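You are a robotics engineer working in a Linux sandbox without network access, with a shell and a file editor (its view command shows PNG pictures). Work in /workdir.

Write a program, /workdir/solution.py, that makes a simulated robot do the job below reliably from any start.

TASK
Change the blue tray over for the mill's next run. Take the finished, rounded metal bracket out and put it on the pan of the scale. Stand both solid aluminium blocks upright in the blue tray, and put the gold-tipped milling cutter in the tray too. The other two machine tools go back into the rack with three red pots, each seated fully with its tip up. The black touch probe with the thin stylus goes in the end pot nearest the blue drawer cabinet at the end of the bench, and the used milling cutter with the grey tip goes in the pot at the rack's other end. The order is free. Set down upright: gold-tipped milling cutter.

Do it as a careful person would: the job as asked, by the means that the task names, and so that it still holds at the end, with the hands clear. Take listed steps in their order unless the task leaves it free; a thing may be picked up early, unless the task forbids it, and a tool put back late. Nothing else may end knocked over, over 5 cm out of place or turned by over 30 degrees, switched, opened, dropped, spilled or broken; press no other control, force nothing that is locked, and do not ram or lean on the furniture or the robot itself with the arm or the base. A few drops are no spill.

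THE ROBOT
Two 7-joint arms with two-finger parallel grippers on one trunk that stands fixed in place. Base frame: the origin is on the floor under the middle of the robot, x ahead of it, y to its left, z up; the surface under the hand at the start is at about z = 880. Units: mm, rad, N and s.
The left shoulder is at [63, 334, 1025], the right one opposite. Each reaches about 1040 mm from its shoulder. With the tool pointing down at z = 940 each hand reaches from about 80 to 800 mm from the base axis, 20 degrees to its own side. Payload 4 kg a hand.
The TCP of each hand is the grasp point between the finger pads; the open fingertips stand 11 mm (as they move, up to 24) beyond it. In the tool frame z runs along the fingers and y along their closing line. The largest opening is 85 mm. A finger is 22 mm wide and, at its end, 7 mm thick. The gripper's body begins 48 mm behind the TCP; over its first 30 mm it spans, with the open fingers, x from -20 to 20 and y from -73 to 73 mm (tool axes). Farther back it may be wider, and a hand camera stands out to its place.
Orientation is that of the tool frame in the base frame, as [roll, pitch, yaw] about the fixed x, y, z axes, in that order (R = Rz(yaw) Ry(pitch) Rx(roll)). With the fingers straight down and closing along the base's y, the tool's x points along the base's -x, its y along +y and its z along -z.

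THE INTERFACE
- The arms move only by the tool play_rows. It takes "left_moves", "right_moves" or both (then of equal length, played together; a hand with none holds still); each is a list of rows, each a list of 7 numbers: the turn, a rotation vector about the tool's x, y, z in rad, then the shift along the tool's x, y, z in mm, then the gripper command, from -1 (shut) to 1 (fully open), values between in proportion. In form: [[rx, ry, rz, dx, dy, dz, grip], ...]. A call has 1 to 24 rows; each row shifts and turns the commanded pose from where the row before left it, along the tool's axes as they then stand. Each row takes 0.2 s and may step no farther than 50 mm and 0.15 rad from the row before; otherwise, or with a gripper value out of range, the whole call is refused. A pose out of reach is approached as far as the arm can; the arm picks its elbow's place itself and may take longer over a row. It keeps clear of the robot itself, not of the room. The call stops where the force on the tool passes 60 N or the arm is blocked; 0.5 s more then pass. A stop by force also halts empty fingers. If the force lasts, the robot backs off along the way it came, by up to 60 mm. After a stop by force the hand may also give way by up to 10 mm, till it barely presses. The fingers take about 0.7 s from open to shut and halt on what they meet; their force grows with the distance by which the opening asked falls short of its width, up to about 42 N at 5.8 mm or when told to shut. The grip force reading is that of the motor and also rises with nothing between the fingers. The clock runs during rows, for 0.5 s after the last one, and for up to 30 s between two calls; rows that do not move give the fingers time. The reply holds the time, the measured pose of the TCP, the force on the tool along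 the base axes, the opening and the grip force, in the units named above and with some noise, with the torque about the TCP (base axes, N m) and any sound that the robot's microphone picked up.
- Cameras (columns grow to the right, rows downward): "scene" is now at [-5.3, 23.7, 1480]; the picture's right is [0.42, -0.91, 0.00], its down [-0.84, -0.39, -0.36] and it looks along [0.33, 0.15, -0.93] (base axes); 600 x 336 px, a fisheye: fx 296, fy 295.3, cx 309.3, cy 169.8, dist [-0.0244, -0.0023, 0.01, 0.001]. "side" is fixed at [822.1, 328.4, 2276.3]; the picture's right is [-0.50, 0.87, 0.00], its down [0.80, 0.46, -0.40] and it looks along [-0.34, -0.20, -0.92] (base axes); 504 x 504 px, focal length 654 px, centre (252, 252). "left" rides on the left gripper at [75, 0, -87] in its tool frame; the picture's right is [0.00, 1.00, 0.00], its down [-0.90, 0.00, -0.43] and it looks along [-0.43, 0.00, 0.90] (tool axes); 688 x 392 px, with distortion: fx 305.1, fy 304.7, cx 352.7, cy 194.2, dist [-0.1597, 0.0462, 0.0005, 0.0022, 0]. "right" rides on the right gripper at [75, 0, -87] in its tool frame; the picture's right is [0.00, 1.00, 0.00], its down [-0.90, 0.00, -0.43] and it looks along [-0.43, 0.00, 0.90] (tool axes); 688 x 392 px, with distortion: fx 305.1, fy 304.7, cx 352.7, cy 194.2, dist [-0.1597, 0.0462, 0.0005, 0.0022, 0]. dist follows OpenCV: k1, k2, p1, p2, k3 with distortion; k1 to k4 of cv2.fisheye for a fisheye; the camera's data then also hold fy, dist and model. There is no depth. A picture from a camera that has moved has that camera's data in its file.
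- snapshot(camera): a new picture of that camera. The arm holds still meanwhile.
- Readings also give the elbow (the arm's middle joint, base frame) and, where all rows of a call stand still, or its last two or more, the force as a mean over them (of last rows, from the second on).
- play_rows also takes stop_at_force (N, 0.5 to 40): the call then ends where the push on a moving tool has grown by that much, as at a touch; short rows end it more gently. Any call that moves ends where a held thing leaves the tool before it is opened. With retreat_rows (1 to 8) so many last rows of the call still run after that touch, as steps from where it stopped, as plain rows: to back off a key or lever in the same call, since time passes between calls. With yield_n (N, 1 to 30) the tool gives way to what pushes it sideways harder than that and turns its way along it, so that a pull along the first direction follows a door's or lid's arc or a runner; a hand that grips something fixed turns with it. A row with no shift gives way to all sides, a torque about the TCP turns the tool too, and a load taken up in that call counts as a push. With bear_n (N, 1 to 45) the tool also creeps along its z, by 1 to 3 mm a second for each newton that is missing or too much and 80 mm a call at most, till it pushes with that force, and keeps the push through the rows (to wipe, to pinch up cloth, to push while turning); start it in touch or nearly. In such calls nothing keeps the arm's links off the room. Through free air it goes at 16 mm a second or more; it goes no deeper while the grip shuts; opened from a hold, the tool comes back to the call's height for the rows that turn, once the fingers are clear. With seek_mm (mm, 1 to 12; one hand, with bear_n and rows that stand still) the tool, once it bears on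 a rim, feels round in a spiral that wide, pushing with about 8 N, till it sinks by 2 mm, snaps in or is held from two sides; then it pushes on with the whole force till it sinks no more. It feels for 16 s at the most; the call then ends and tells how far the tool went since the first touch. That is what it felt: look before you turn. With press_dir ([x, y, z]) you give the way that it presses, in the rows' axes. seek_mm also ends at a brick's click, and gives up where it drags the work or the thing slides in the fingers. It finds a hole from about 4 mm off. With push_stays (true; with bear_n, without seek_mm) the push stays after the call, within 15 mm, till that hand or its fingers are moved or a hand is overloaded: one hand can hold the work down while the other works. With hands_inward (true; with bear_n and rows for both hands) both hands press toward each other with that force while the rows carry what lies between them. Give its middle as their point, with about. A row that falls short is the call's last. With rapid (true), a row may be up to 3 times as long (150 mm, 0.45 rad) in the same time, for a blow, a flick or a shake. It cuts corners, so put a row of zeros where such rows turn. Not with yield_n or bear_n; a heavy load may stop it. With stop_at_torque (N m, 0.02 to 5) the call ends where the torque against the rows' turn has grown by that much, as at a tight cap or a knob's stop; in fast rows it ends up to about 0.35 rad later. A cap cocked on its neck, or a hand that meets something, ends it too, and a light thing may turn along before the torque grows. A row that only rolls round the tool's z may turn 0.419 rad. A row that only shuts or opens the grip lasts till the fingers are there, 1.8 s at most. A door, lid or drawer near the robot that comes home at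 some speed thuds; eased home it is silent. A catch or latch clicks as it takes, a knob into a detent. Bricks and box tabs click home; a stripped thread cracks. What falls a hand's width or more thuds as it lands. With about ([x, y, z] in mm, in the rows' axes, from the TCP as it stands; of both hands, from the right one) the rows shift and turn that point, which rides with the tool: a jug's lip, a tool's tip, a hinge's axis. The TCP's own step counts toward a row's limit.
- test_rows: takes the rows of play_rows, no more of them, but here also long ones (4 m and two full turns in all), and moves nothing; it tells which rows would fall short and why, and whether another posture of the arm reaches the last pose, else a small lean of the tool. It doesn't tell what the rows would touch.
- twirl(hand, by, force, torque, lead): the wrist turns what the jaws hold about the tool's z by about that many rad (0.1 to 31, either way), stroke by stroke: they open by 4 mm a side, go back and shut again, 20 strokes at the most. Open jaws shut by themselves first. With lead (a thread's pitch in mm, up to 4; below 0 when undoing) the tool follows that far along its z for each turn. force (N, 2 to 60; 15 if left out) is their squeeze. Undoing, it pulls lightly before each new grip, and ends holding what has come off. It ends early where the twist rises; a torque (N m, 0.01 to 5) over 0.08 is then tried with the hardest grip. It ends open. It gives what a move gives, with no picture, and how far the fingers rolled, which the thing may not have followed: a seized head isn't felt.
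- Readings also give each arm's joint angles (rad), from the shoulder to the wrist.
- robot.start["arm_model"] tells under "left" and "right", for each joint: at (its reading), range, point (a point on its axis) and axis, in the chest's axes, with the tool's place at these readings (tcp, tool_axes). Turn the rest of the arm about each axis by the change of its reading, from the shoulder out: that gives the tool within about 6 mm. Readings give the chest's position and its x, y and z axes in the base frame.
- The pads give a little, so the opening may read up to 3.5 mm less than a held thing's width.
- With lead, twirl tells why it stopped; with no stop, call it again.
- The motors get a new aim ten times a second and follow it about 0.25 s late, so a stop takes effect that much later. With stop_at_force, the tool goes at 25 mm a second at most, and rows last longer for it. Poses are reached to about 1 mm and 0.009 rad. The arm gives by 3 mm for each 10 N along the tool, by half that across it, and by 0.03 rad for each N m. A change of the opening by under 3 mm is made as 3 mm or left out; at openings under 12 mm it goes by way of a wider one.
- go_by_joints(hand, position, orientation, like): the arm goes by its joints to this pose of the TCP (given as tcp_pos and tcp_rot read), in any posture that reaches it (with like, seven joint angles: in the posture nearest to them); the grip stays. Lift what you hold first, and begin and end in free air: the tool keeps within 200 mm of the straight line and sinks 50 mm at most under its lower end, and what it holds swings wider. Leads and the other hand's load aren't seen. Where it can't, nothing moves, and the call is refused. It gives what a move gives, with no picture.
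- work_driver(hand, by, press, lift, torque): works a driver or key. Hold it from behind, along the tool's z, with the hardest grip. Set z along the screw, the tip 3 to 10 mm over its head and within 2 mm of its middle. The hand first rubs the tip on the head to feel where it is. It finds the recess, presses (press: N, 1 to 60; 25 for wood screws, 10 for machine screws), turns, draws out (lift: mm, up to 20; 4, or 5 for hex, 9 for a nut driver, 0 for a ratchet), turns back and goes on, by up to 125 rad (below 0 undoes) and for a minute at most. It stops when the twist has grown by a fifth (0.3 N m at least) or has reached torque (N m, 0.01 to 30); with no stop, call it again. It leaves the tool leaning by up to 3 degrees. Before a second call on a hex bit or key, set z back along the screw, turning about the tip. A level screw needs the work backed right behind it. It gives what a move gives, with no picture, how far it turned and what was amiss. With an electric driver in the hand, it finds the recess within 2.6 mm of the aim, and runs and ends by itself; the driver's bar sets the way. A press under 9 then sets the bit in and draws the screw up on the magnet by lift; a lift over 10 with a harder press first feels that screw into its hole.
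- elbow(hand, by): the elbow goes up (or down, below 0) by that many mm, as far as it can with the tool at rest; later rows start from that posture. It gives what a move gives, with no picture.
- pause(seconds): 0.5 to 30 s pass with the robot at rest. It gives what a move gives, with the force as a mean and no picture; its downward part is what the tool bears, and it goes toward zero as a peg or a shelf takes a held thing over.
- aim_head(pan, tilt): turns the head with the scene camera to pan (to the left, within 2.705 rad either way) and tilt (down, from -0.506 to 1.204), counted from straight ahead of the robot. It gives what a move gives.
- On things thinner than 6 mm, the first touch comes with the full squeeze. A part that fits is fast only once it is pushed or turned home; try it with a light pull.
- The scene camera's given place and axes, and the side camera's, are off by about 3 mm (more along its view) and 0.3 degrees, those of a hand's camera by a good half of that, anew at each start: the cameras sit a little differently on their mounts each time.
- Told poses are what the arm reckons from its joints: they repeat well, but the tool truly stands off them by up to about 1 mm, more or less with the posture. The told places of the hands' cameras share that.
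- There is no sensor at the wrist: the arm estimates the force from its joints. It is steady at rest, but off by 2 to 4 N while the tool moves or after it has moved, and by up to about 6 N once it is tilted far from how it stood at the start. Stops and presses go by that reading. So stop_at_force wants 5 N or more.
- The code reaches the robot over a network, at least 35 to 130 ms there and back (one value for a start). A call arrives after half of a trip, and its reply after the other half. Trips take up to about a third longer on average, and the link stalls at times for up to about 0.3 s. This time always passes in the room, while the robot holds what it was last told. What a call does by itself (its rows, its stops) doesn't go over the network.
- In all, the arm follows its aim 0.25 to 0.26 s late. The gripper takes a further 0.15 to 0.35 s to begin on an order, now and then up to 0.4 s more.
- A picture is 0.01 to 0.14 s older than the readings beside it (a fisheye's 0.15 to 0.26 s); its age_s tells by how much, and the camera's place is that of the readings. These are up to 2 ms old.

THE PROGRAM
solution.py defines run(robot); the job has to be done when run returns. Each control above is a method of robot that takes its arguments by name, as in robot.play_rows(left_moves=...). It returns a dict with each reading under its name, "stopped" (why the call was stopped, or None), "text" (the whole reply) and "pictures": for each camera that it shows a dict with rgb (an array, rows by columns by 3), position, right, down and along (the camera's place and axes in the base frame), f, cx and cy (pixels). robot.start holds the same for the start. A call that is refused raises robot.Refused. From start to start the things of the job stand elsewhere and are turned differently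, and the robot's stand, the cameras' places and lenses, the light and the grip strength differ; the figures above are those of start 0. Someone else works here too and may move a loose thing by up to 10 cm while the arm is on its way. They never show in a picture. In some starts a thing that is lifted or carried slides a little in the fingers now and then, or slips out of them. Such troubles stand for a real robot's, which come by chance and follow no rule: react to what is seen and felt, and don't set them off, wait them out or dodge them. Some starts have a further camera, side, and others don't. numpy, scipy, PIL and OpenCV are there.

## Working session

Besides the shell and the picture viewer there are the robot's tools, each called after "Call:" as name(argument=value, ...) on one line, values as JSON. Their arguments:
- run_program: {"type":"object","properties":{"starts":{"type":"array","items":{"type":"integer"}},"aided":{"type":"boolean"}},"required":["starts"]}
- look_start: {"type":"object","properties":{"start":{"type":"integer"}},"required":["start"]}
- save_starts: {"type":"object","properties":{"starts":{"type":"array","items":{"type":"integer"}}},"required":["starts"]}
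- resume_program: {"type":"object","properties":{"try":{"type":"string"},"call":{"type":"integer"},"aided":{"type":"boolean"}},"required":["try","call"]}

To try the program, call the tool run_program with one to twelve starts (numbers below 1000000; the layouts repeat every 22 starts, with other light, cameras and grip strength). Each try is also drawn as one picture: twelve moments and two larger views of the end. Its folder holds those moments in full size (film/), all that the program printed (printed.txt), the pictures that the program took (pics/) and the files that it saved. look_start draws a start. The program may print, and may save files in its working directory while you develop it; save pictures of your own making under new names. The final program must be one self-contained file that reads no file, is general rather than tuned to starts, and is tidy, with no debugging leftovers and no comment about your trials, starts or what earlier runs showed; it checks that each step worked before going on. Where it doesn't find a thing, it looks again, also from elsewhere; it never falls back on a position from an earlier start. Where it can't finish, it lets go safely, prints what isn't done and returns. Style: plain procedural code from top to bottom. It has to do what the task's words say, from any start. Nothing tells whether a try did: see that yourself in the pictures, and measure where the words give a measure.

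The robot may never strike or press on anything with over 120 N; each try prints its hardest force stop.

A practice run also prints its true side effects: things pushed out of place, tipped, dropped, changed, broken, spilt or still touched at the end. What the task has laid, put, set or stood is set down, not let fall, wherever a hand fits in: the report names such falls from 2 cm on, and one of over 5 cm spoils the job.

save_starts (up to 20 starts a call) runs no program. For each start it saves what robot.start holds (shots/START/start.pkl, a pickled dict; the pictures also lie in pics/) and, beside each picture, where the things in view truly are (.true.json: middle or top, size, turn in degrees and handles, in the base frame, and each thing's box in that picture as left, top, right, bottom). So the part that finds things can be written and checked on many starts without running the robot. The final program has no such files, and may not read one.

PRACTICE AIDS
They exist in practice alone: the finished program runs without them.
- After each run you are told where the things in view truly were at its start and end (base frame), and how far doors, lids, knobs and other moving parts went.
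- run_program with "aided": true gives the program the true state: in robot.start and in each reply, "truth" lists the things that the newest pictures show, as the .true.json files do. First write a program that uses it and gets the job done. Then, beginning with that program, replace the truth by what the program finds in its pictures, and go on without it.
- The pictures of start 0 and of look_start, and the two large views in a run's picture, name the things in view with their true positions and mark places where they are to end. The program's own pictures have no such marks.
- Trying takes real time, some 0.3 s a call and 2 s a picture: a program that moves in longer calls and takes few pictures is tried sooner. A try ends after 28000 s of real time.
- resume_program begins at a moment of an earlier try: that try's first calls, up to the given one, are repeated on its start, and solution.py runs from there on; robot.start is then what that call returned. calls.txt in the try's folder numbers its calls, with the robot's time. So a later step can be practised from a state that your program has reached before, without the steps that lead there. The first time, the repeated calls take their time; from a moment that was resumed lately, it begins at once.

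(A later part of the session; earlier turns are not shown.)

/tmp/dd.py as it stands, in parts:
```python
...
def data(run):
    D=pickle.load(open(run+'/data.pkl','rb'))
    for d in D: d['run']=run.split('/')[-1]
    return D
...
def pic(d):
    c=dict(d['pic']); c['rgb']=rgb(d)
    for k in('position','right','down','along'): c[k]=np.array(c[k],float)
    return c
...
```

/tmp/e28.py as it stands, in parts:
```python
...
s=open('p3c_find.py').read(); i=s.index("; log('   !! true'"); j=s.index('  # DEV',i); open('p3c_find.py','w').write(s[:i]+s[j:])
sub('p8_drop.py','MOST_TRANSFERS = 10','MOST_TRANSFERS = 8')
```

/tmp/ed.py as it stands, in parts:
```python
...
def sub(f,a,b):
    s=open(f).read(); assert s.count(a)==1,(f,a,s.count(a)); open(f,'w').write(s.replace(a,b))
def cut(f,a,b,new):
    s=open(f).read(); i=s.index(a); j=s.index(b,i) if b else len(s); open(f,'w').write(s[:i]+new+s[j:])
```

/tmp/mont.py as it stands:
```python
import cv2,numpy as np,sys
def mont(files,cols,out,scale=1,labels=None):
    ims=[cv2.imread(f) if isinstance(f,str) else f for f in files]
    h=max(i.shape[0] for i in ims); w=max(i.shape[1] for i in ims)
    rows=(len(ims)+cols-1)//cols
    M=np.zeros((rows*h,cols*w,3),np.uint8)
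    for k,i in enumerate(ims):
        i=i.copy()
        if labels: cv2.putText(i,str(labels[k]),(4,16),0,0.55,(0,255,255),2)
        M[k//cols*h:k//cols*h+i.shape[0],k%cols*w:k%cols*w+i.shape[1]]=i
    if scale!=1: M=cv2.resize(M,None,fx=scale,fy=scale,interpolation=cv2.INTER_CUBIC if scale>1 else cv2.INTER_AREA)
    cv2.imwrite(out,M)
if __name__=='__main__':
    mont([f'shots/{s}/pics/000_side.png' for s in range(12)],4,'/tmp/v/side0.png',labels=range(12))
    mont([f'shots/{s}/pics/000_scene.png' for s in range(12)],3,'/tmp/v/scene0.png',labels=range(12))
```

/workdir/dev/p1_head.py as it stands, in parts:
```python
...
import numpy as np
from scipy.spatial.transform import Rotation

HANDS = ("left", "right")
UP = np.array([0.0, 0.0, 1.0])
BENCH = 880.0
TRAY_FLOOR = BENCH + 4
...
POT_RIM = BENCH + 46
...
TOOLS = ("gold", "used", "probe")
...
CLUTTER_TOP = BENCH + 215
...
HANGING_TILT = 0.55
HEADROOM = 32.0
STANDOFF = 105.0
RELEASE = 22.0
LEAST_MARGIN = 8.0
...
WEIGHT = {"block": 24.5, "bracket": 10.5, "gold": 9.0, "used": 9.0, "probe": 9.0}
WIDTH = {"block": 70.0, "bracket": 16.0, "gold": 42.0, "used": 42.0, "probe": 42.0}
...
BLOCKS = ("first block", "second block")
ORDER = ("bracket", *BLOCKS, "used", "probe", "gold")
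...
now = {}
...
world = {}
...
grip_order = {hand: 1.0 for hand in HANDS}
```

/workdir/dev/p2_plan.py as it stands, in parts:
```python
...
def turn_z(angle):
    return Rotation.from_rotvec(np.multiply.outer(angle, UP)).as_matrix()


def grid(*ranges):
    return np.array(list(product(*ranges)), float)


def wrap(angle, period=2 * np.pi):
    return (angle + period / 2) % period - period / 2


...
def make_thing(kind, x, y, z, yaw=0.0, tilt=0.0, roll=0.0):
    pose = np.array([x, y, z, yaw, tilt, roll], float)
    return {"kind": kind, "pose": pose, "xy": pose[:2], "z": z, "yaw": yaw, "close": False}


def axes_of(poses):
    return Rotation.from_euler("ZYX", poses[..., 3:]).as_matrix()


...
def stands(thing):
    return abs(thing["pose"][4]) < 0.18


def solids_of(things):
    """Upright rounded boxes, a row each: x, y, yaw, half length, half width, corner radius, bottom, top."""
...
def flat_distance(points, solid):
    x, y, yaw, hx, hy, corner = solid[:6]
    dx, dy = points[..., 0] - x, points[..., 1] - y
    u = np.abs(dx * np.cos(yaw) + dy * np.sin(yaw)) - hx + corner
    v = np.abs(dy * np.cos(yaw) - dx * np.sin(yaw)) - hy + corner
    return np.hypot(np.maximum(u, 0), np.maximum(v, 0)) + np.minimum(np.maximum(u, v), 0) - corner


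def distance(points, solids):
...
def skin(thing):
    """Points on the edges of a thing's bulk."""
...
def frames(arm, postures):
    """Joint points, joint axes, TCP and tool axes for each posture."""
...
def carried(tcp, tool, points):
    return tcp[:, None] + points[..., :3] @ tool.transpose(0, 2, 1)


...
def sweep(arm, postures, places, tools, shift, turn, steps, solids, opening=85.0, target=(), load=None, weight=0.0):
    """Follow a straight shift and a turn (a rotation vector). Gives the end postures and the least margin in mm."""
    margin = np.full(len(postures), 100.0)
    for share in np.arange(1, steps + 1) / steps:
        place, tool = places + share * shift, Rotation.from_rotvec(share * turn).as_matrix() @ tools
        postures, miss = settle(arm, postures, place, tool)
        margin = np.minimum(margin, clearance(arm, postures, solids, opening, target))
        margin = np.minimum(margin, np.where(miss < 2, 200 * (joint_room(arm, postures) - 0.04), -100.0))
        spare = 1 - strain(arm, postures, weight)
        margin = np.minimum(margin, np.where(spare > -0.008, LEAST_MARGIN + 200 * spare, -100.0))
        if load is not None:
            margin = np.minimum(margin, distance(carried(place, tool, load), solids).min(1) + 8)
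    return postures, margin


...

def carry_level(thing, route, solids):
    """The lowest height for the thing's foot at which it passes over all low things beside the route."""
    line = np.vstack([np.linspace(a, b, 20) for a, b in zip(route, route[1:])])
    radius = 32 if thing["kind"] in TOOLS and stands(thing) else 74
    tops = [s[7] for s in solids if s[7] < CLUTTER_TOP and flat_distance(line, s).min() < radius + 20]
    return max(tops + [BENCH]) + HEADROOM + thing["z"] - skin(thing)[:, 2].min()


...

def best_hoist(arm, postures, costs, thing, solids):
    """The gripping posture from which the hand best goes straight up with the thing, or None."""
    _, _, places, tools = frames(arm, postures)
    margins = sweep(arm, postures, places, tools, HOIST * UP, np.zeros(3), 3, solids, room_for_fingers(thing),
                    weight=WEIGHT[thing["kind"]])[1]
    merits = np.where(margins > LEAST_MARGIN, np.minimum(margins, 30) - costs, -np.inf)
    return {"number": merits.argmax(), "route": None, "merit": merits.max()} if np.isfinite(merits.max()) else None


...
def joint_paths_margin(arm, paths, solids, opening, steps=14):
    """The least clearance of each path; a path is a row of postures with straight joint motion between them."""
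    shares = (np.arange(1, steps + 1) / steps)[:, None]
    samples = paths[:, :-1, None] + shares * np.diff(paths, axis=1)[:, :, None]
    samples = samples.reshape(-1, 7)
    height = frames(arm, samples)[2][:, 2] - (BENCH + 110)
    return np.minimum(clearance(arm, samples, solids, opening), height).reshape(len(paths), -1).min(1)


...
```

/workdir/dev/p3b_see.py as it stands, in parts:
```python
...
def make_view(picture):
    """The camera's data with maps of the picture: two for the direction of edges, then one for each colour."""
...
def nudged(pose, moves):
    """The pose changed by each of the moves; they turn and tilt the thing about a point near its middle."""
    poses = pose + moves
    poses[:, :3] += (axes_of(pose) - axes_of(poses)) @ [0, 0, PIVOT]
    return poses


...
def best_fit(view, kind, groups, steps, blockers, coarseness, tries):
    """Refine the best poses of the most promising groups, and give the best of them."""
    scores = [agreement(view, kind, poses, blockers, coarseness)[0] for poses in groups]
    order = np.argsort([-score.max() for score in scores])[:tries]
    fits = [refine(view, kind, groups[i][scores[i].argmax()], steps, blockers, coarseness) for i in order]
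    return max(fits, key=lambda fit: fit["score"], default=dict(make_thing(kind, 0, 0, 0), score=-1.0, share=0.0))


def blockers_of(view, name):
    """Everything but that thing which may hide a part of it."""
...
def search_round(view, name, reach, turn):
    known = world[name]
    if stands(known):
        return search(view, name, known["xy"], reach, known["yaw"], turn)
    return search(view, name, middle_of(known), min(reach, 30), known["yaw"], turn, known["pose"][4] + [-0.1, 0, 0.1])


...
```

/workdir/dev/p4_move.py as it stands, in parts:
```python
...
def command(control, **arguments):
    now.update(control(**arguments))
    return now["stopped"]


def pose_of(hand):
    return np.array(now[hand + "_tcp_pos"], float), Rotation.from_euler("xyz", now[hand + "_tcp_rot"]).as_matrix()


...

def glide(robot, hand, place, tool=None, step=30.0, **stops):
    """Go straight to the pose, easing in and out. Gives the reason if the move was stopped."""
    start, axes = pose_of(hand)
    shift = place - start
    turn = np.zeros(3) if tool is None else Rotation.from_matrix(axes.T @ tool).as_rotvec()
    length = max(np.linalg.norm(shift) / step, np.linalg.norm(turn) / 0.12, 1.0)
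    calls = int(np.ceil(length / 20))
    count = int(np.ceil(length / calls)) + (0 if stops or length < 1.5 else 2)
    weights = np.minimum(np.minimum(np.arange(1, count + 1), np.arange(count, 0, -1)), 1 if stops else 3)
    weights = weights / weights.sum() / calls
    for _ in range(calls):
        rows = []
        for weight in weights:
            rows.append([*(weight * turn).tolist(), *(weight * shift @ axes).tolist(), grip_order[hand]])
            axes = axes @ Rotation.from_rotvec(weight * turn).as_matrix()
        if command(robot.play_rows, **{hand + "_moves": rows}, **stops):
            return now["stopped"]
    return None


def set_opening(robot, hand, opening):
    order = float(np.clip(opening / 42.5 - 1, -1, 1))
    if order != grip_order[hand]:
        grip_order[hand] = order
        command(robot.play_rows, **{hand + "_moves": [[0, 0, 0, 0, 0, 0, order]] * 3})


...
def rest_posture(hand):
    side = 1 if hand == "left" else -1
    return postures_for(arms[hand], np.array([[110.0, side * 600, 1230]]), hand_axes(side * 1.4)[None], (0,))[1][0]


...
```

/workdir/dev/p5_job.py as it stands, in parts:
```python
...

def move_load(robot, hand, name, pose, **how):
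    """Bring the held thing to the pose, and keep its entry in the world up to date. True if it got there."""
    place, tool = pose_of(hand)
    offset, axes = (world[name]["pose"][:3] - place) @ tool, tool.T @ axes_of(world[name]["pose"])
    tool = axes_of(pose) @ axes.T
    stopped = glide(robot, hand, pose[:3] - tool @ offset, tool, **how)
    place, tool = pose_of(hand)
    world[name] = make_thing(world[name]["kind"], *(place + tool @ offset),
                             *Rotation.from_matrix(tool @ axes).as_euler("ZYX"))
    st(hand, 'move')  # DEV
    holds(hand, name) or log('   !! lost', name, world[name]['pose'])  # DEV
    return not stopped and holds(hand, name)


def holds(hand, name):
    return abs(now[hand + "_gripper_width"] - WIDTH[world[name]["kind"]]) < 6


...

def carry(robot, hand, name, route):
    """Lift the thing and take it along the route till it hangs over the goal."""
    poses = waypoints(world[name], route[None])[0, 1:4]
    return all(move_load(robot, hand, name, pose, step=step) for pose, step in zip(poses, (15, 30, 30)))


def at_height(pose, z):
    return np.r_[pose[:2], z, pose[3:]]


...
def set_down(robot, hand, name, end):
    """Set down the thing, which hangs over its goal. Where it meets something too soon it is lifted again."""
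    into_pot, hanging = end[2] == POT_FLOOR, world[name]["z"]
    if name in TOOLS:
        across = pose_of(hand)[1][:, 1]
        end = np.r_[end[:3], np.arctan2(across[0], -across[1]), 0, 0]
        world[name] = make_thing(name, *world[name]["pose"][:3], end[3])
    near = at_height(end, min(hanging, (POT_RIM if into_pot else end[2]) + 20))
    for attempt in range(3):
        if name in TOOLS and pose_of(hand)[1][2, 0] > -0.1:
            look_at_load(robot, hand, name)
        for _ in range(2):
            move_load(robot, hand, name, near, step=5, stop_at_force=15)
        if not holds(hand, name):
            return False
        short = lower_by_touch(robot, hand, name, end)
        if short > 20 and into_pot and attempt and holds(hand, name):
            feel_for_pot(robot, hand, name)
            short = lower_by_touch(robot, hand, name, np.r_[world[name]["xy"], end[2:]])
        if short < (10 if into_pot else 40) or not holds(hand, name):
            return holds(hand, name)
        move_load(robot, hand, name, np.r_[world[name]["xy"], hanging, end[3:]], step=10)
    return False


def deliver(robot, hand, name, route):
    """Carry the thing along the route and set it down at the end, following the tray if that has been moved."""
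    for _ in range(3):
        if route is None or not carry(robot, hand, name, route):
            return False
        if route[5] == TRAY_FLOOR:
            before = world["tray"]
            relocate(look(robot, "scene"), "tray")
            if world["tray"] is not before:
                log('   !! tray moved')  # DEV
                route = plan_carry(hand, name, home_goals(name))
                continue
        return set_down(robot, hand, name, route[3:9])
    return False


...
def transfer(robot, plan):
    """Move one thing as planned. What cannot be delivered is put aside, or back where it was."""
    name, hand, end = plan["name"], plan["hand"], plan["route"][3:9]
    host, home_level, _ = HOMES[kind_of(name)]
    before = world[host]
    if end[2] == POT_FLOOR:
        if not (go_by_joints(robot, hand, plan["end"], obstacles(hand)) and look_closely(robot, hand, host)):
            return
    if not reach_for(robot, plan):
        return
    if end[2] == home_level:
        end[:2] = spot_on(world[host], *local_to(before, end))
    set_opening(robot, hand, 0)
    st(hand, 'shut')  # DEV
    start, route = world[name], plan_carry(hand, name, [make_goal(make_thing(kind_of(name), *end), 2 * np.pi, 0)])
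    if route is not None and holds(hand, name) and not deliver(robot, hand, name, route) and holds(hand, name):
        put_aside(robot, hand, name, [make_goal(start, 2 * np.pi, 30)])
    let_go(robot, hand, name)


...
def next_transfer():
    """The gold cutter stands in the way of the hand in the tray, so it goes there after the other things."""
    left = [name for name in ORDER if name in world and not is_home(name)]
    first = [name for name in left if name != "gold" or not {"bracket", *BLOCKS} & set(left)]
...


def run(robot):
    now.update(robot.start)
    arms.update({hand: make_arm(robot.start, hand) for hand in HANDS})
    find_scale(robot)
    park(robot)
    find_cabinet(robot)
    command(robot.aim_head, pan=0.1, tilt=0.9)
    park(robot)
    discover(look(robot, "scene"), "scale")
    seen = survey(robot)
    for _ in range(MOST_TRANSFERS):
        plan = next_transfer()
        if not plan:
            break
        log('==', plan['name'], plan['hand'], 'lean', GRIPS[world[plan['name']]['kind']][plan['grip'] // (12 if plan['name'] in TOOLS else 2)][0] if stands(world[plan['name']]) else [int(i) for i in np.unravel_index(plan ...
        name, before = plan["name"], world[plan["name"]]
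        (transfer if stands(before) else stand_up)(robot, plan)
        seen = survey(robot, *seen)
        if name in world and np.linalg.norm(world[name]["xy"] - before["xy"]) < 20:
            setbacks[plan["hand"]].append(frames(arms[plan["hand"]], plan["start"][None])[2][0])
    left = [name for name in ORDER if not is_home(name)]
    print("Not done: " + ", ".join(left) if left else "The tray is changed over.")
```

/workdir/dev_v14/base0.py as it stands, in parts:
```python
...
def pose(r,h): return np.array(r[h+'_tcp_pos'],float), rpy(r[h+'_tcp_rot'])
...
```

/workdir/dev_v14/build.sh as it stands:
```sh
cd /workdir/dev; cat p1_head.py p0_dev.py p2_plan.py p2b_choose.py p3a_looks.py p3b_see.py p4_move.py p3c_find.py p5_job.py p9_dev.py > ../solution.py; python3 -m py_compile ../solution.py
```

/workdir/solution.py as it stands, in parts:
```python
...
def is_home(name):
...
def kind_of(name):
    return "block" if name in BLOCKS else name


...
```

```bash
cd /workdir; cp -r dev dev_v19; cp solution.py dev_v19/solution_v19.py; cat /tmp/ed.py; cat > /tmp/e1.py <<'EOF'
exec(open('/tmp/ed.py').read())
sub('p1_head.py','HEADROOM = 32.0\n','HEADROOM = {"block": 28.0, "bracket": 22.0, "gold": 20.0, "used": 20.0, "probe": 20.0}\nCURVE = np.linspace(0, 1, 21)[:, None]\n')
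cut('p2_plan.py','def carry_level(','def best_hoist(','''def curves_to(thing, goal, solids):
    """A few curves to the goal, each with its carrying height and cost.

    They are the straight line, a bow to either side, and those that run lowest and most over the open bench, where
    a thing that slips out comes to least harm.
    """
    ahead = goal["xy"] - thing["xy"]
    aside = np.array([-ahead[1], ahead[0]]) / max(np.linalg.norm(ahead), 1)
    bows = np.vstack([np.outer([0, -150, 150], [1, 1]), grid(range(-480, 481, 60), range(-480, 481, 60))])
    bulges = bows @ (3 * CURVE * (1 - CURVE) * np.hstack([1 - CURVE, CURVE])).T
    curves = thing["xy"] + CURVE * ahead + bulges[..., None] * aside
    radius = 32 if thing["kind"] in TOOLS and stands(thing) else 74
    gaps, low = np.stack([flat_distance(curves, solid) for solid in solids], 2) - radius, solids[:, 7] < CLUTTER_TOP
    levels = np.where(gaps[..., low].min(1) < 15, solids[low, 7], 0).max(1, initial=max(goal["z"], POT_RIM))
    levels = levels + HEADROOM[thing["kind"]] + thing["z"] - skin(thing)[:, 2].min()
    barred = (gaps[..., ~low & (solids[:, 6] < BENCH + 150)].min(2) < 0) | (curves[..., 0] < curves[0, :, 0].min() - 10)
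    risks = 1 + 2 * (gaps[..., low].min(2) < 0) + 10 * barred
    costs = (np.linalg.norm(np.diff(curves, axis=1), axis=2) * risks[:, 1:]).sum(1) / 150 + levels / 8
    chosen = [0, 1, 2]
    for number in np.argsort(costs)[:40]:
        if len(chosen) < 6 and costs[number] < costs[0] and np.abs(bulges[chosen] - bulges[number]).max(1).min() > 30:
            chosen.append(number)
    return zip(curves[chosen], levels[chosen], costs[chosen] - costs.min() + (levels.min() - BENCH) / 40)


def routes_to(thing, goals, solids):
    """Ways to the goals and their costs. A way is the thing's poses: as it is, along a curve, and set down."""
    routes, costs, start = [], [], thing["pose"]
    for goal in goals:
        turns = wrap(goal["yaw"] - thing["yaw"], goal["period"]) + goal["period"] * np.arange(-8, 9)
        for (curve, level, cost), turn in product(curves_to(thing, goal, solids), turns[np.abs(turns) < 3.3]):
            end = np.r_[goal["pose"][:3], thing["yaw"] + turn, 0, 0]
            aloft = np.c_[curve, np.full(len(curve), level), start[3:] + CURVE * (end - start)[3:]]
            routes.append(np.vstack([start, aloft, end]))
            costs.append(goal["cost"] + cost + 1.5 * abs(turn))
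    return np.array(routes), np.array(costs)


def carry_margins(arm, postures, places, tools, thing, solids, least):
    """End posture and least margin of each carry through these poses of the hand, which then draws back."""
    margins, alive, ends = np.full(len(postures), 30.0), np.arange(len(postures)), postures.copy()
    loads, last = (skin(thing) - places[:, :1]) @ tools[:, 0], places.shape[1] - 1
    places = np.hstack([places, places[:, -1:] - STANDOFF * tools[:, -1:, :, 2]])
    for leg in range(last + 1):
        place, tool, aloft = places[alive, leg], tools[alive, leg], 0 < leg < last - 1
        turn = Rotation.from_matrix(tools[alive, min(leg + 1, last)] @ tool.transpose(0, 2, 1)).as_rotvec()
        ends[alive], margin = sweep(arm, ends[alive], place, tool, places[alive, leg + 1] - place, turn,
                                    1 if aloft else 3, solids, min(WIDTH[thing["kind"]] + RELEASE * (leg >= last - 1), 85),
                                    load=loads[alive] if aloft else None, weight=WEIGHT[thing["kind"]] * (leg < last))
        margins[alive] = np.minimum(margins[alive], margin)
        alive = alive[margin > least]
        if not len(alive):
            break
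    return ends, margins


def best_carry(arm, postures, places, tools, costs, thing, goals, solids, least=LEAST_MARGIN):
    """Try the routes from each gripping posture, the cheapest first. Gives the best one, or None."""
    routes, route_costs = routes_to(thing, goals, solids)
    turns = axes_of(routes.reshape(-1, 6)).reshape(len(routes), -1, 3, 3) @ axes_of(thing["pose"]).T
    levers = places - thing["pose"][:3]
    wrists = np.einsum("rwij,gj->grwi", turns[:, 2::7], levers - arm["lengths"][2] * tools[..., 2]) + routes[:, 2::7, :3]
    span = np.linalg.norm(wrists - arm["shoulder"], axis=3)
    within_reach = (span < arm["lengths"][:2].sum() - 10) & (span > 245) & (wrists[..., 2] > BENCH + 115)
    number, route = np.nonzero(within_reach.all(2))
    cost = costs[number] + route_costs[route]
    order, best = np.argsort(cost), None
    for first in range(0, min(len(order), 20000), 400):
        some = order[first:first + 400]
        if best and (best["merit"] > 30 - cost[some[0]] or first >= 6000):
            break
        ways = routes[route[some], :, :3] + np.einsum("nwij,nj->nwi", turns[route[some]], levers[number[some]])
        ends, margins = carry_margins(arm, postures[number[some]], ways, turns[route[some]] @ tools[number[some], None],
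                                      thing, solids, least)
        for i, end, margin in zip(some, ends, margins):
            if margin > least and (not best or margin - cost[i] > best["merit"]):
                best = {"number": number[i], "route": routes[route[i]], "end": end, "merit": margin - cost[i]}
    return best


''')
sub('p2_plan.py','distance(carried(place, tool, load), solids).min(1) + 8)','distance(carried(place, tool, load), solids).min(1) + 12)')
sub('p2_plan.py','''    height = frames(arm, samples)[2][:, 2] - (BENCH + 110)
''','''    height = frames(arm, samples)[2][:, 2] - min(BENCH + 110, frames(arm, paths[0, [0, -1]])[2][:, 2].min() - 45)
''')
cut('p4_move.py','def glide(','def set_opening(','''def glide(robot, hand, place, tool=None, step=30.0, **stops):
    """Go straight to the pose, or through a series of them, easing in and out. Gives the reason if it was stopped."""
    start, axes = pose_of(hand)
    places = np.vstack([start, place])
    tools = Rotation.from_matrix(np.vstack([axes[None], np.reshape(axes if tool is None else tool, (-1, 3, 3))]))
    shifts, turns = np.linalg.norm(np.diff(places, axis=0), axis=1), (tools[:-1].inv() * tools[1:]).magnitude()
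    due = np.r_[0, np.maximum(shifts / step, turns / 0.12).cumsum() + 1e-6 * np.arange(1, len(places))]
    calls = int(np.ceil(due[-1] / 22))
    count = int(np.ceil(due[-1] / calls)) + (0 if stops or due[-1] < 1.5 else 2)
    weights = np.minimum(np.minimum(np.arange(1, count + 1), np.arange(count, 0, -1)), 1 if stops else 3)
    times = np.r_[0, np.tile(weights, calls).cumsum()] / (calls * weights.sum()) * due[-1]
    places, tools = np.transpose([np.interp(times, due, column) for column in places.T]), Slerp(due, tools)(times)
    back = tools[:-1].inv()
    rows = np.c_[(back * tools[1:]).as_rotvec(), back.apply(np.diff(places, axis=0)), [grip_order[hand]] * len(back)]
    for some in np.split(rows, calls):
        if command(robot.play_rows, **{hand + "_moves": some.tolist()}, **stops):
            return now["stopped"]
    return None


''')
sub('p1_head.py','import Rotation','import Rotation, Slerp')
sub('p5_job.py','''def move_load(robot, hand, name, pose, **how):
    """Bring the held thing to the pose, and keep its entry in the world up to date. True if it got there."""''','''def move_load(robot, hand, name, poses, **how):
    """Bring the held thing to a pose, or through several, and keep its entry up to date. True if it got there."""''')
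sub('p5_job.py','''    tool = axes_of(pose) @ axes.T
    stopped = glide(robot, hand, pose[:3] - tool @ offset, tool, **how)''','''    tools = axes_of(poses) @ axes.T
    stopped = glide(robot, hand, poses[..., :3] - tools @ offset, tools, **how)''')
sub('p5_job.py','''    return abs(now[hand + "_gripper_width"] - WIDTH[world[name]["kind"]]) < 6
''','''    return abs(now[hand + "_gripper_width"] - WIDTH[kind_of(name)]) < 6 and now[hand + "_grip_force"] > 8
''')
cut('p5_job.py','def carry(','def at_height(','')
sub('p5_job.py','''        if route is None or not carry(robot, hand, name, route):
            return False
        if route[5] == TRAY_FLOOR:''','''        if route is None or not carry(robot, hand, name, route):
            return False
        if route[-1, 2] == TRAY_FLOOR:''')
sub('p5_job.py','def at_height(','''def carry(robot, hand, name, route):
    """Lift the thing and take it along the route till it hangs over the goal."""
    return move_load(robot, hand, name, route[1], step=15) and move_load(robot, hand, name, route[2:-1])


def at_height(''')
sub('p5_job.py','route[3:9])\n    return False','route[-1])\n    return False')
sub('p5_job.py','plan["route"][3:9]','plan["route"][-1].copy()')
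sub('p5_job.py','''            move_load(robot, hand, name, near, step=5, stop_at_force=15)
        if not holds(hand, name):
            return False
''','''            move_load(robot, hand, name, near, step=5, stop_at_force=15)
            if not holds(hand, name):
                return False
''')
sub('p5_job.py',"plan['route'], 'merit","plan['route'] if plan['route'] is None else np.r_[plan['route'][11, :3], plan['route'][-1, :4]].round(1), 'merit")
EOF
python3 /tmp/e1.py && sh dev/build.sh; ls shots | wc -l; cat > /tmp/pl.py <<'EOF'
import sys; sys.path.insert(0,'/tmp')
from dd import *
import json,time
exec(open('/workdir/dev/p5_job.py').read())
exec(os.environ.get('X','')) if (os:=__import__('os')) else 0
def layout(n):
    tr={}
    for f in glob.glob(f'/workdir/shots/{n}/pics/*.true.json'):
        j=json.load(open(f)); j=j if isinstance(j,list) else j['things']
        for t in j: tr[(t['name'],tuple(np.round(t.get('centre',t.get('top')))))]=t
    return list(tr.values())
def start_world(n):
    d=[d for r in sorted(glob.glob('/workdir/runs/01[49]_*')) if int(r.split('start')[1])%22==n for d in [data(r)]][0]
    return next(x['world'] for x in d if x['tag'].startswith('look_closely b') or x['tag'].startswith('look_closely f'))
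if __name__=='__main__':
  W=pickle.load(open('/tmp/worlds.pkl','rb')) if os.path.exists('/tmp/worlds.pkl') else None
  if W is None:
    W={}
    for r in sorted(glob.glob('/workdir/runs/01[2469]_*')):
        n=int(r.split('start')[1])%22
        w=[x['world'] for x in data(r) if len(x['world'])==9]
        if w: W[n]=w[0]
    pickle.dump(W,open('/tmp/worlds.pkl','wb')); print(sorted(W))
  out={}
  for n in sorted(W)[int(sys.argv[1])::2]:
    world.clear(); world.update(W[n]); line=''; t0=time.time(); out[n]=(dict(world),[])
    for h in HANDS: now[h+'_joint angles']=rest_posture(h)
    for _ in range(12):
        p=next_transfer()
        if not p: break
        r=p['route']; out[n][1].append((p['name'],r))
        line+=' %s%s%s %d m%d|'%(p['name'][:2],p['hand'][0],'*' if r[-1,2]==BENCH else '',r[1,2]-BENCH,p['merit'])
        world[p['name']]=make_thing(kind_of(p['name']),*r[-1])
    print(n,line,[k for k in ORDER if not is_home(k)] or '','%.0fs'%(time.time()-t0),flush=True)
  pickle.dump(out,open('/tmp/plans%s.pkl'%sys.argv[1],'wb'))
EOF
cd /tmp; export OMP_NUM_THREADS=1 OPENBLAS_NUM_THREADS=1; timeout 20 python3 pl.py 30; (timeout 550 python3 pl.py 0 > pl0.txt 2>&1 & timeout 550 python3 pl.py 1 > pl1.txt 2>&1; wait); cat pl0.txt pl1.txt
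```

```text
import os; os.chdir('/workdir/dev')
def sub(f,a,b):
    s=open(f).read(); assert s.count(a)==1,(f,a,s.count(a)); open(f,'w').write(s.replace(a,b))
def cut(f,a,b,new):
    s=open(f).read(); i=s.index(a); j=s.index(b,i) if b else len(s); open(f,'w').write(s[:i]+new+s[j:])
40
[0, 1, 2, 3, 4, 5, 6, 7, 8, 9, 10, 11, 12, 13, 14, 15, 16, 17, 18, 19, 20, 21]
0  brl 127 m23| fir 88 m13| sel 88 m11| usr 80 m18| prr 66 m15| gor 80 m2|  33s
2  brl 127 m13| fir 128 m11| sel 88 m7| usr 80 m20| prr 66 m15| gor 80 m2|  44s
4  usr 80 m8| prr 80 m2| brl 127 m-9| fil* 74 m-5| fir 128 m6| sel* 88 m-6| ser 88 m5| gor 80 m3|  129s
6  brl 127 m26| fir 88 m11| sel 88 m13| usl 80 m21| prr 66 m15| gor 80 m3|  40s
8  brl 178 m18| ser 128 m11| fil 132 m9| usr 80 m18| prr 80 m19| gor 86 m2|  39s
10  brl 127 m15| fir 88 m11| sel 88 m5| usr 80 m0| prl 124 m15| gor 80 m3|  42s
12  brl 127 m23| fir 88 m5| ser 88 m9| usl 80 m17| prr 80 m17| gor 80 m3|  30s
14  prr 80 m-3| usr 80 m-5| brr* 122 m-9| brl 127 m0| fir 128 m5| ser 88 m0| gor 80 m2|  165s
1  brl 127 m26| fil 88 m4| ser 94 m11| usr 66 m18| prr 66 m11| gor 86 m2|  44s
3  brl 127 m22| fil 88 m5| sel 123 m6| usl 80 m20| prr 80 m17| gor 80 m3|  39s
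5  brl 178 m15| fir 88 m11| sel 88 m6| usl 124 m14| prr 66 m18| gor 80 m2|  40s
7  brl 142 m23| fil 88 m5| sel 88 m11| usl 80 m16| prl 80 m15| gol 80 m2|  39s
9  brl 178 m13| ser 88 m13| usl 80 m21| prr 80 m19| fil* 132 m-5| fir 88 m13| gor 80 m3|  51s
11  brl 127 m26| fir 88 m1| sel 132 m10| usr 66 m18| prr 80 m7| gor 80 m3|  54s
13  brr 127 m9| fir 88 m12| ser 88 m9| usr 66 m19| prr 80 m7| gor 80 m2|  37s
15  brl 127 m23| fir 88 m7| ser 88 m11| usr 80 m19| prr 80 m19| gor 80 m3|  28s
17  brl 127 m6| fir 88 m12| ser 88 m11| usr 124 m14| prl 66 m16| gor 80 m2|  41s
19  brl 127 m26| fir 88 m7| sel 88 m6| usr 80 m17| prr 66 m15| gor 80 m3|  50s
21  brr 127 m4| fir 88 m-3| usr 80 m18| prr 80 m13| sel* 74 m0| ser 88 m11| gor 80 m2|  54s
```

```bash
cd /tmp; cat > /tmp/plot.py <<'EOF'
import sys; sys.path.insert(0,'/tmp')
from dd import *
out=pickle.load(open('/tmp/plans%s.pkl'%sys.argv[1],'rb')); ims=[]
col={'br':(0,128,0),'fi':(128,128,128),'se':(60,60,60),'us':(255,0,0),'pr':(0,0,255),'go':(0,180,220)}
P=lambda p:(int((700-p[1])*.32),int((1000-p[0])*.32))
for n,(W,plans) in out.items():
    im=np.full((290,400,3),255,np.uint8)
    def draw(t,c):
        for s in solids_of([t]):
            if s[5]>0: cv2.circle(im,P(s[:2]),int(s[5]*.32),c,1)
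            else: cv2.polylines(im,[np.array([P(s[:2]+turn_z(s[2])[:2,:2]@(s[3:5]*q)) for q in([1,1],[1,-1],[-1,-1],[-1,1])])],True,c,1)
    for k,t in W.items(): draw(t,col.get(k[:2],(0,0,0)))
    for k,r in plans:
        cv2.polylines(im,[np.array([P(p) for p in r])],False,col[k[:2]],2 if k in TOOLS else 1)
        if k in BLOCKS: draw(make_thing('block',*r[-1]),(200,0,200))
    cv2.putText(im,str(n),(5,20),0,.6,(0,0,0),2); ims.append(im)
while len(ims)%3: ims.append(ims[0]*0)
cv2.imwrite('/tmp/v/a.png',np.vstack([np.hstack(ims[i:i+3]) for i in range(0,len(ims),3)]))
EOF
python3 plot.py 1
```

```text
(no output)
```

View /tmp/v/a.png

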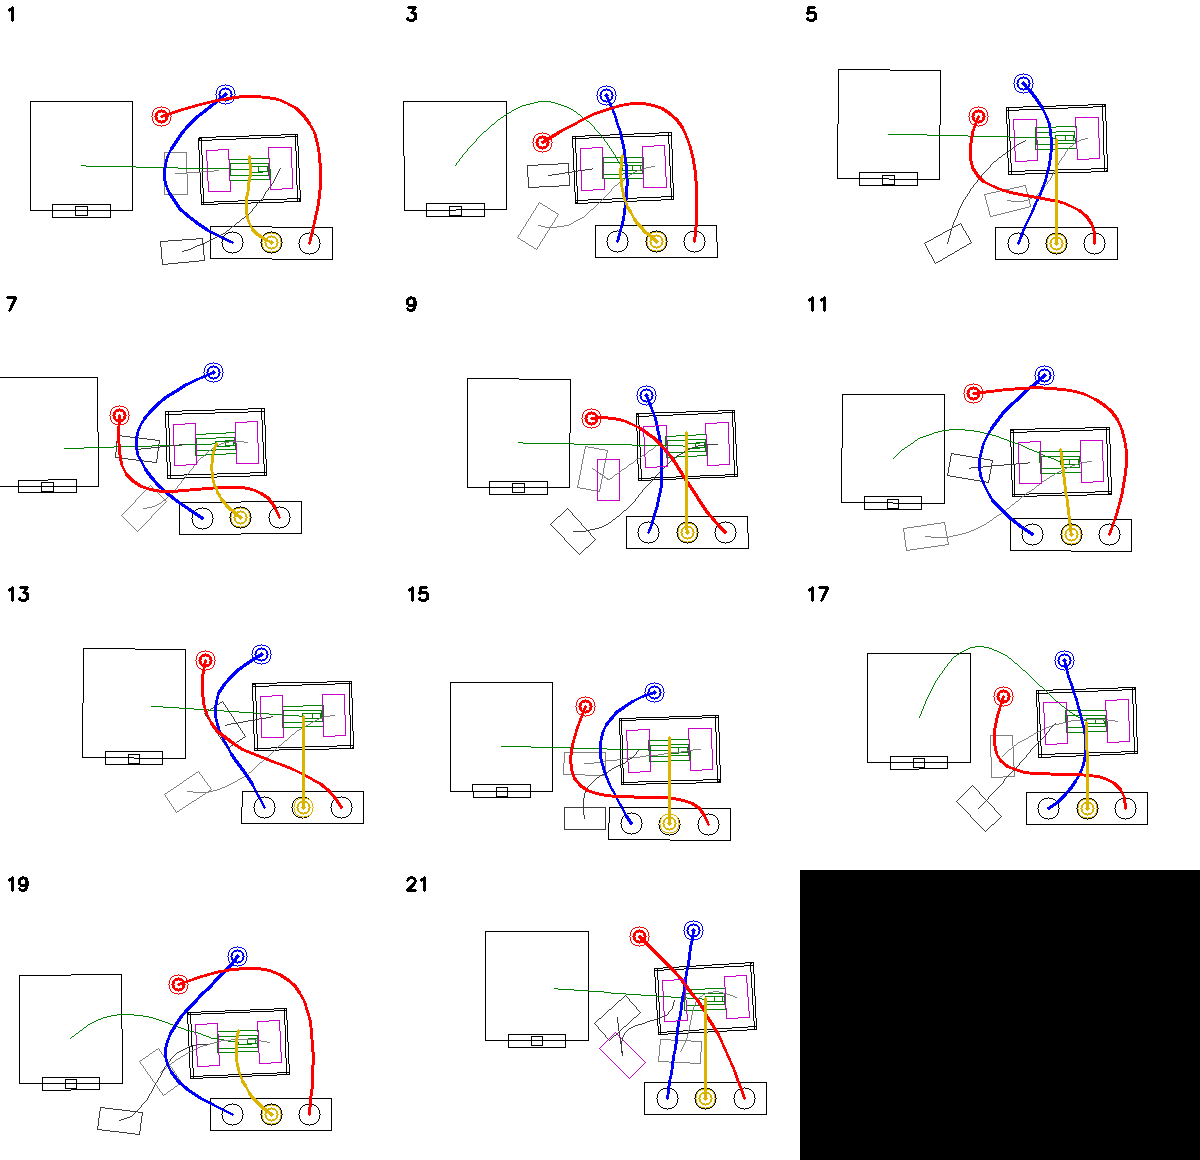

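```bash
cd /workdir; cat > /tmp/e2.py <<'EOF'
exec(open('/tmp/ed.py').read())
sub('p2_plan.py','''    barred = (gaps[..., ~low & (solids[:, 6] < BENCH + 150)].min(2) < 0) | (curves[..., 0] < curves[0, :, 0].min() - 10)
''','''    astray = (curves < curves[0].min(0) - [10, 60]).any(2) | (curves[..., 0] > curves[0, :, 0].max() + 60)
    barred = astray | (gaps[..., ~low & (solids[:, 6] < BENCH + 150)].min(2) < 0)
''')
EOF
python3 /tmp/e2.py; cd /tmp; cat > /tmp/lo.py <<'EOF'
import sys; sys.path.insert(0,'/tmp')
from dd import *
import time
def loosened(view, name, fit):
    sight = view["position"] - fit["pose"][:3] - 80 * UP
    sight /= sight[2]
    steps = np.diag([4, 4, 0, 0, 0.1, 0.1])[[0, 1, 2, 4, 5]]
    steps[2, :3] = 8 * sight
    moves = grid(range(-2, 3), range(-2, 3), [0], (-0.5,0,0.5), (-0.5,0,0.5)) @ steps
    groups = [nudged(fit["pose"]*[1,1,1,0,0,0], moves + lean @ steps) for lean in grid([0], [0], range(0, 6), np.arange(-3, 4, 1.5), np.arange(-3, 4, 1.5))]
    return best_fit(view, name, groups, steps, blockers_of(view, name), 3, 6)
if __name__=='__main__':
  for run in sys.argv[2:]:
    for r in sorted(glob.glob('/workdir/runs/'+run)):
      for i,d in enumerate(data(r)):
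        t=d['tag'].split()
        if t[0]!='look_closely' or t[1] not in TOOLS or (sys.argv[1]!='all' and (t[1]!=sys.argv[1] or not 30<i<85 or i%3)): continue
        world.clear(); world.update(d['world']); now.update(d['now']); view=make_view(pic(d)); n=t[1]
        if not stands(world[n]): continue
        f=search_round(view,n,30,0); t0=time.time(); g=loosened(view,n,f)
        print(r[-3:],i,n,'%.2f %.2f'%(f['score'],g['score']),'dz %.0f tilt %.2f'%(g['z']-f['z'],np.arccos(axes_of(g['pose'])[2,2])),g['pose'][:3].round(),'%.1fs'%(time.time()-t0))
EOF
python3 lo.py used 019_start301; (python3 lo.py all '014_*' > lo0.txt & python3 lo.py all '019_start30[03-9]' '019_start31*' '016_*' > lo1.txt; wait); cat lo0.txt lo1.txt | awk '{print $5-$4, $0}' | sort -rn | head -24; cat lo0.txt lo1.txt | wc -l;  cat lo0.txt lo1.txt | awk '{print $9, $0}' | sort -rn | head -12; cat lo0.txt lo1.txt | awk '{print $7, $0}' | sort -rn | head -12
```

```text
301 36 used 0.38 0.53 dz 34 tilt 0.17 [241. -54. 927.] 1.4s
301 39 used 0.45 0.62 dz 18 tilt 0.37 [241. -25. 911.] 1.5s
301 42 used 0.46 0.67 dz 15 tilt 0.39 [236. -27. 908.] 1.4s
301 45 used 0.35 0.43 dz 20 tilt 0.05 [267. -74. 900.] 1.4s
301 48 used 0.44 0.65 dz 17 tilt 0.37 [241. -25. 910.] 1.6s
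301 51 used 0.48 0.66 dz 17 tilt 0.38 [236. -28. 910.] 1.4s
301 54 used 0.41 0.51 dz 32 tilt 0.11 [248. -54. 925.] 1.3s
301 57 used 0.41 0.66 dz 18 tilt 0.38 [241. -26. 911.] 1.3s
301 60 used 0.49 0.63 dz 14 tilt 0.39 [235. -27. 907.] 1.3s
301 63 used 0.37 0.61 dz 17 tilt 0.38 [241. -25. 910.] 1.3s
301 69 used 0.43 0.62 dz 32 tilt 0.01 [255. -53. 925.] 1.4s
301 75 used 0.36 0.43 dz -1 tilt 0.43 [330. -58. 879.] 1.2s
0.22 305 35 probe 0.42 0.64 dz 5 tilt 0.01 [651. 136. 885.] 1.5s
0.18 310 31 probe 0.49 0.67 dz 3 tilt 0.01 [703.  94. 883.] 1.5s
0.18 237 28 probe 0.47 0.65 dz 5 tilt 0.01 [639.  60. 885.] 1.5s
0.18 201 38 probe 0.46 0.64 dz 3 tilt 0.01 [549. 253. 883.] 1.3s
0.17 210 36 gold 0.52 0.69 dz 5 tilt 0.01 [238. -99. 898.] 1.4s
0.17 206 28 probe 0.45 0.62 dz 3 tilt 0.01 [536.  86. 883.] 1.4s
0.16 210 31 probe 0.47 0.63 dz 2 tilt 0.01 [660. 124. 882.] 1.4s
0.16 203 28 probe 0.47 0.63 dz 3 tilt 0.01 [637. 146. 883.] 1.6s
0.16 203 22 used 0.51 0.67 dz 4 tilt 0.01 [735.   4. 884.] 1.4s
0.15 308 35 probe 0.41 0.56 dz 4 tilt 0.01 [628.  18. 884.] 1.4s
0.15 306 34 probe 0.46 0.61 dz 4 tilt 0.01 [556. 238. 884.] 1.5s
0.15 300 38 probe 0.45 0.60 dz 4 tilt 0.01 [854. -43. 884.] 1.5s
0.14 305 34 probe 0.52 0.66 dz 7 tilt 0.01 [652. 138. 887.] 1.6s
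0.14 211 28 probe 0.48 0.62 dz 2 tilt 0.01 [744.  50. 882.] 1.4s
0.13 306 37 probe 0.15 0.28 dz 65 tilt 0.32 [610. 297. 945.] 1.7s
0.13 210 25 used 0.51 0.64 dz 6 tilt 0.01 [726.  -5. 886.] 1.3s
0.13 209 26 used 0.60 0.73 dz -2 tilt 0.01 [740. -65. 878.] 1.4s
0.13 207 23 probe 0.47 0.60 dz 2 tilt 0.01 [599. 101. 882.] 1.5s
0.12 310 41 gold 0.63 0.75 dz 2 tilt 0.01 [ 337. -201.  895.] 1.3s
0.12 309 33 gold 0.56 0.68 dz 5 tilt 0.01 [ 241. -150.  898.] 1.3s
0.12 306 27 used 0.48 0.60 dz 3 tilt 0.01 [663.  74. 883.] 1.4s
0.12 237 27 probe 0.52 0.64 dz 5 tilt 0.00 [639.  60. 885.] 1.6s
0.12 234 61 probe 0.07 0.19 dz 51 tilt 0.58 [895. -85. 931.] 1.6s
0.12 209 32 probe 0.49 0.61 dz 3 tilt 0.01 [684. 154. 883.] 1.4s
253
0.58 234 61 probe 0.07 0.19 dz 51 tilt 0.58 [895. -85. 931.] 1.6s
0.33 306 35 probe 0.21 0.26 dz 41 tilt 0.33 [578. 289. 921.] 1.7s
0.32 306 37 probe 0.15 0.28 dz 65 tilt 0.32 [610. 297. 945.] 1.7s
0.31 234 63 probe -0.09 -0.07 dz 39 tilt 0.31 [852. -61. 919.] 1.7s
0.20 307 36 gold 0.50 0.52 dz 8 tilt 0.20 [ 303. -266.  901.] 1.3s
0.06 202 52 gold 0.52 0.51 dz 2 tilt 0.06 [ 624. -146.  886.] 1.4s
0.04 308 40 gold 0.50 0.56 dz 0 tilt 0.04 [ 242. -200.  893.] 1.3s
0.04 207 37 gold 0.52 0.59 dz 2 tilt 0.04 [ 239. -201.  895.] 1.4s
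0.04 205 37 gold 0.52 0.63 dz 2 tilt 0.04 [291. -49. 895.] 1.4s
0.03 311 21 used 0.59 0.62 dz 1 tilt 0.03 [695.  54. 881.] 1.4s
0.03 310 44 gold 0.46 0.49 dz 2 tilt 0.03 [ 531. -150.  886.] 1.4s
0.03 310 26 used 0.55 0.59 dz 5 tilt 0.03 [339. -82. 898.] 1.4s
65 306 37 probe 0.15 0.28 dz 65 tilt 0.32 [610. 297. 945.] 1.7s
51 234 61 probe 0.07 0.19 dz 51 tilt 0.58 [895. -85. 931.] 1.6s
41 306 35 probe 0.21 0.26 dz 41 tilt 0.33 [578. 289. 921.] 1.7s
39 234 63 probe -0.09 -0.07 dz 39 tilt 0.31 [852. -61. 919.] 1.7s
9 305 37 probe 0.52 0.59 dz 9 tilt 0.02 [ 241. -270.  902.] 1.7s
8 307 36 gold 0.50 0.52 dz 8 tilt 0.20 [ 303. -266.  901.] 1.3s
8 237 30 probe 0.52 0.58 dz 8 tilt 0.01 [ 290. -322.  901.] 1.6s
7 309 32 gold 0.69 0.74 dz 7 tilt 0.03 [ 239. -150.  900.] 1.4s
7 308 37 probe 0.46 0.56 dz 7 tilt 0.02 [ 239. -325.  900.] 1.6s
7 305 34 probe 0.52 0.66 dz 7 tilt 0.01 [652. 138. 887.] 1.6s
7 210 35 gold 0.47 0.53 dz 7 tilt 0.02 [ 240. -101.  900.] 1.4s
7 201 40 probe 0.49 0.57 dz 7 tilt 0.01 [ 241. -221.  900.] 1.4s
```

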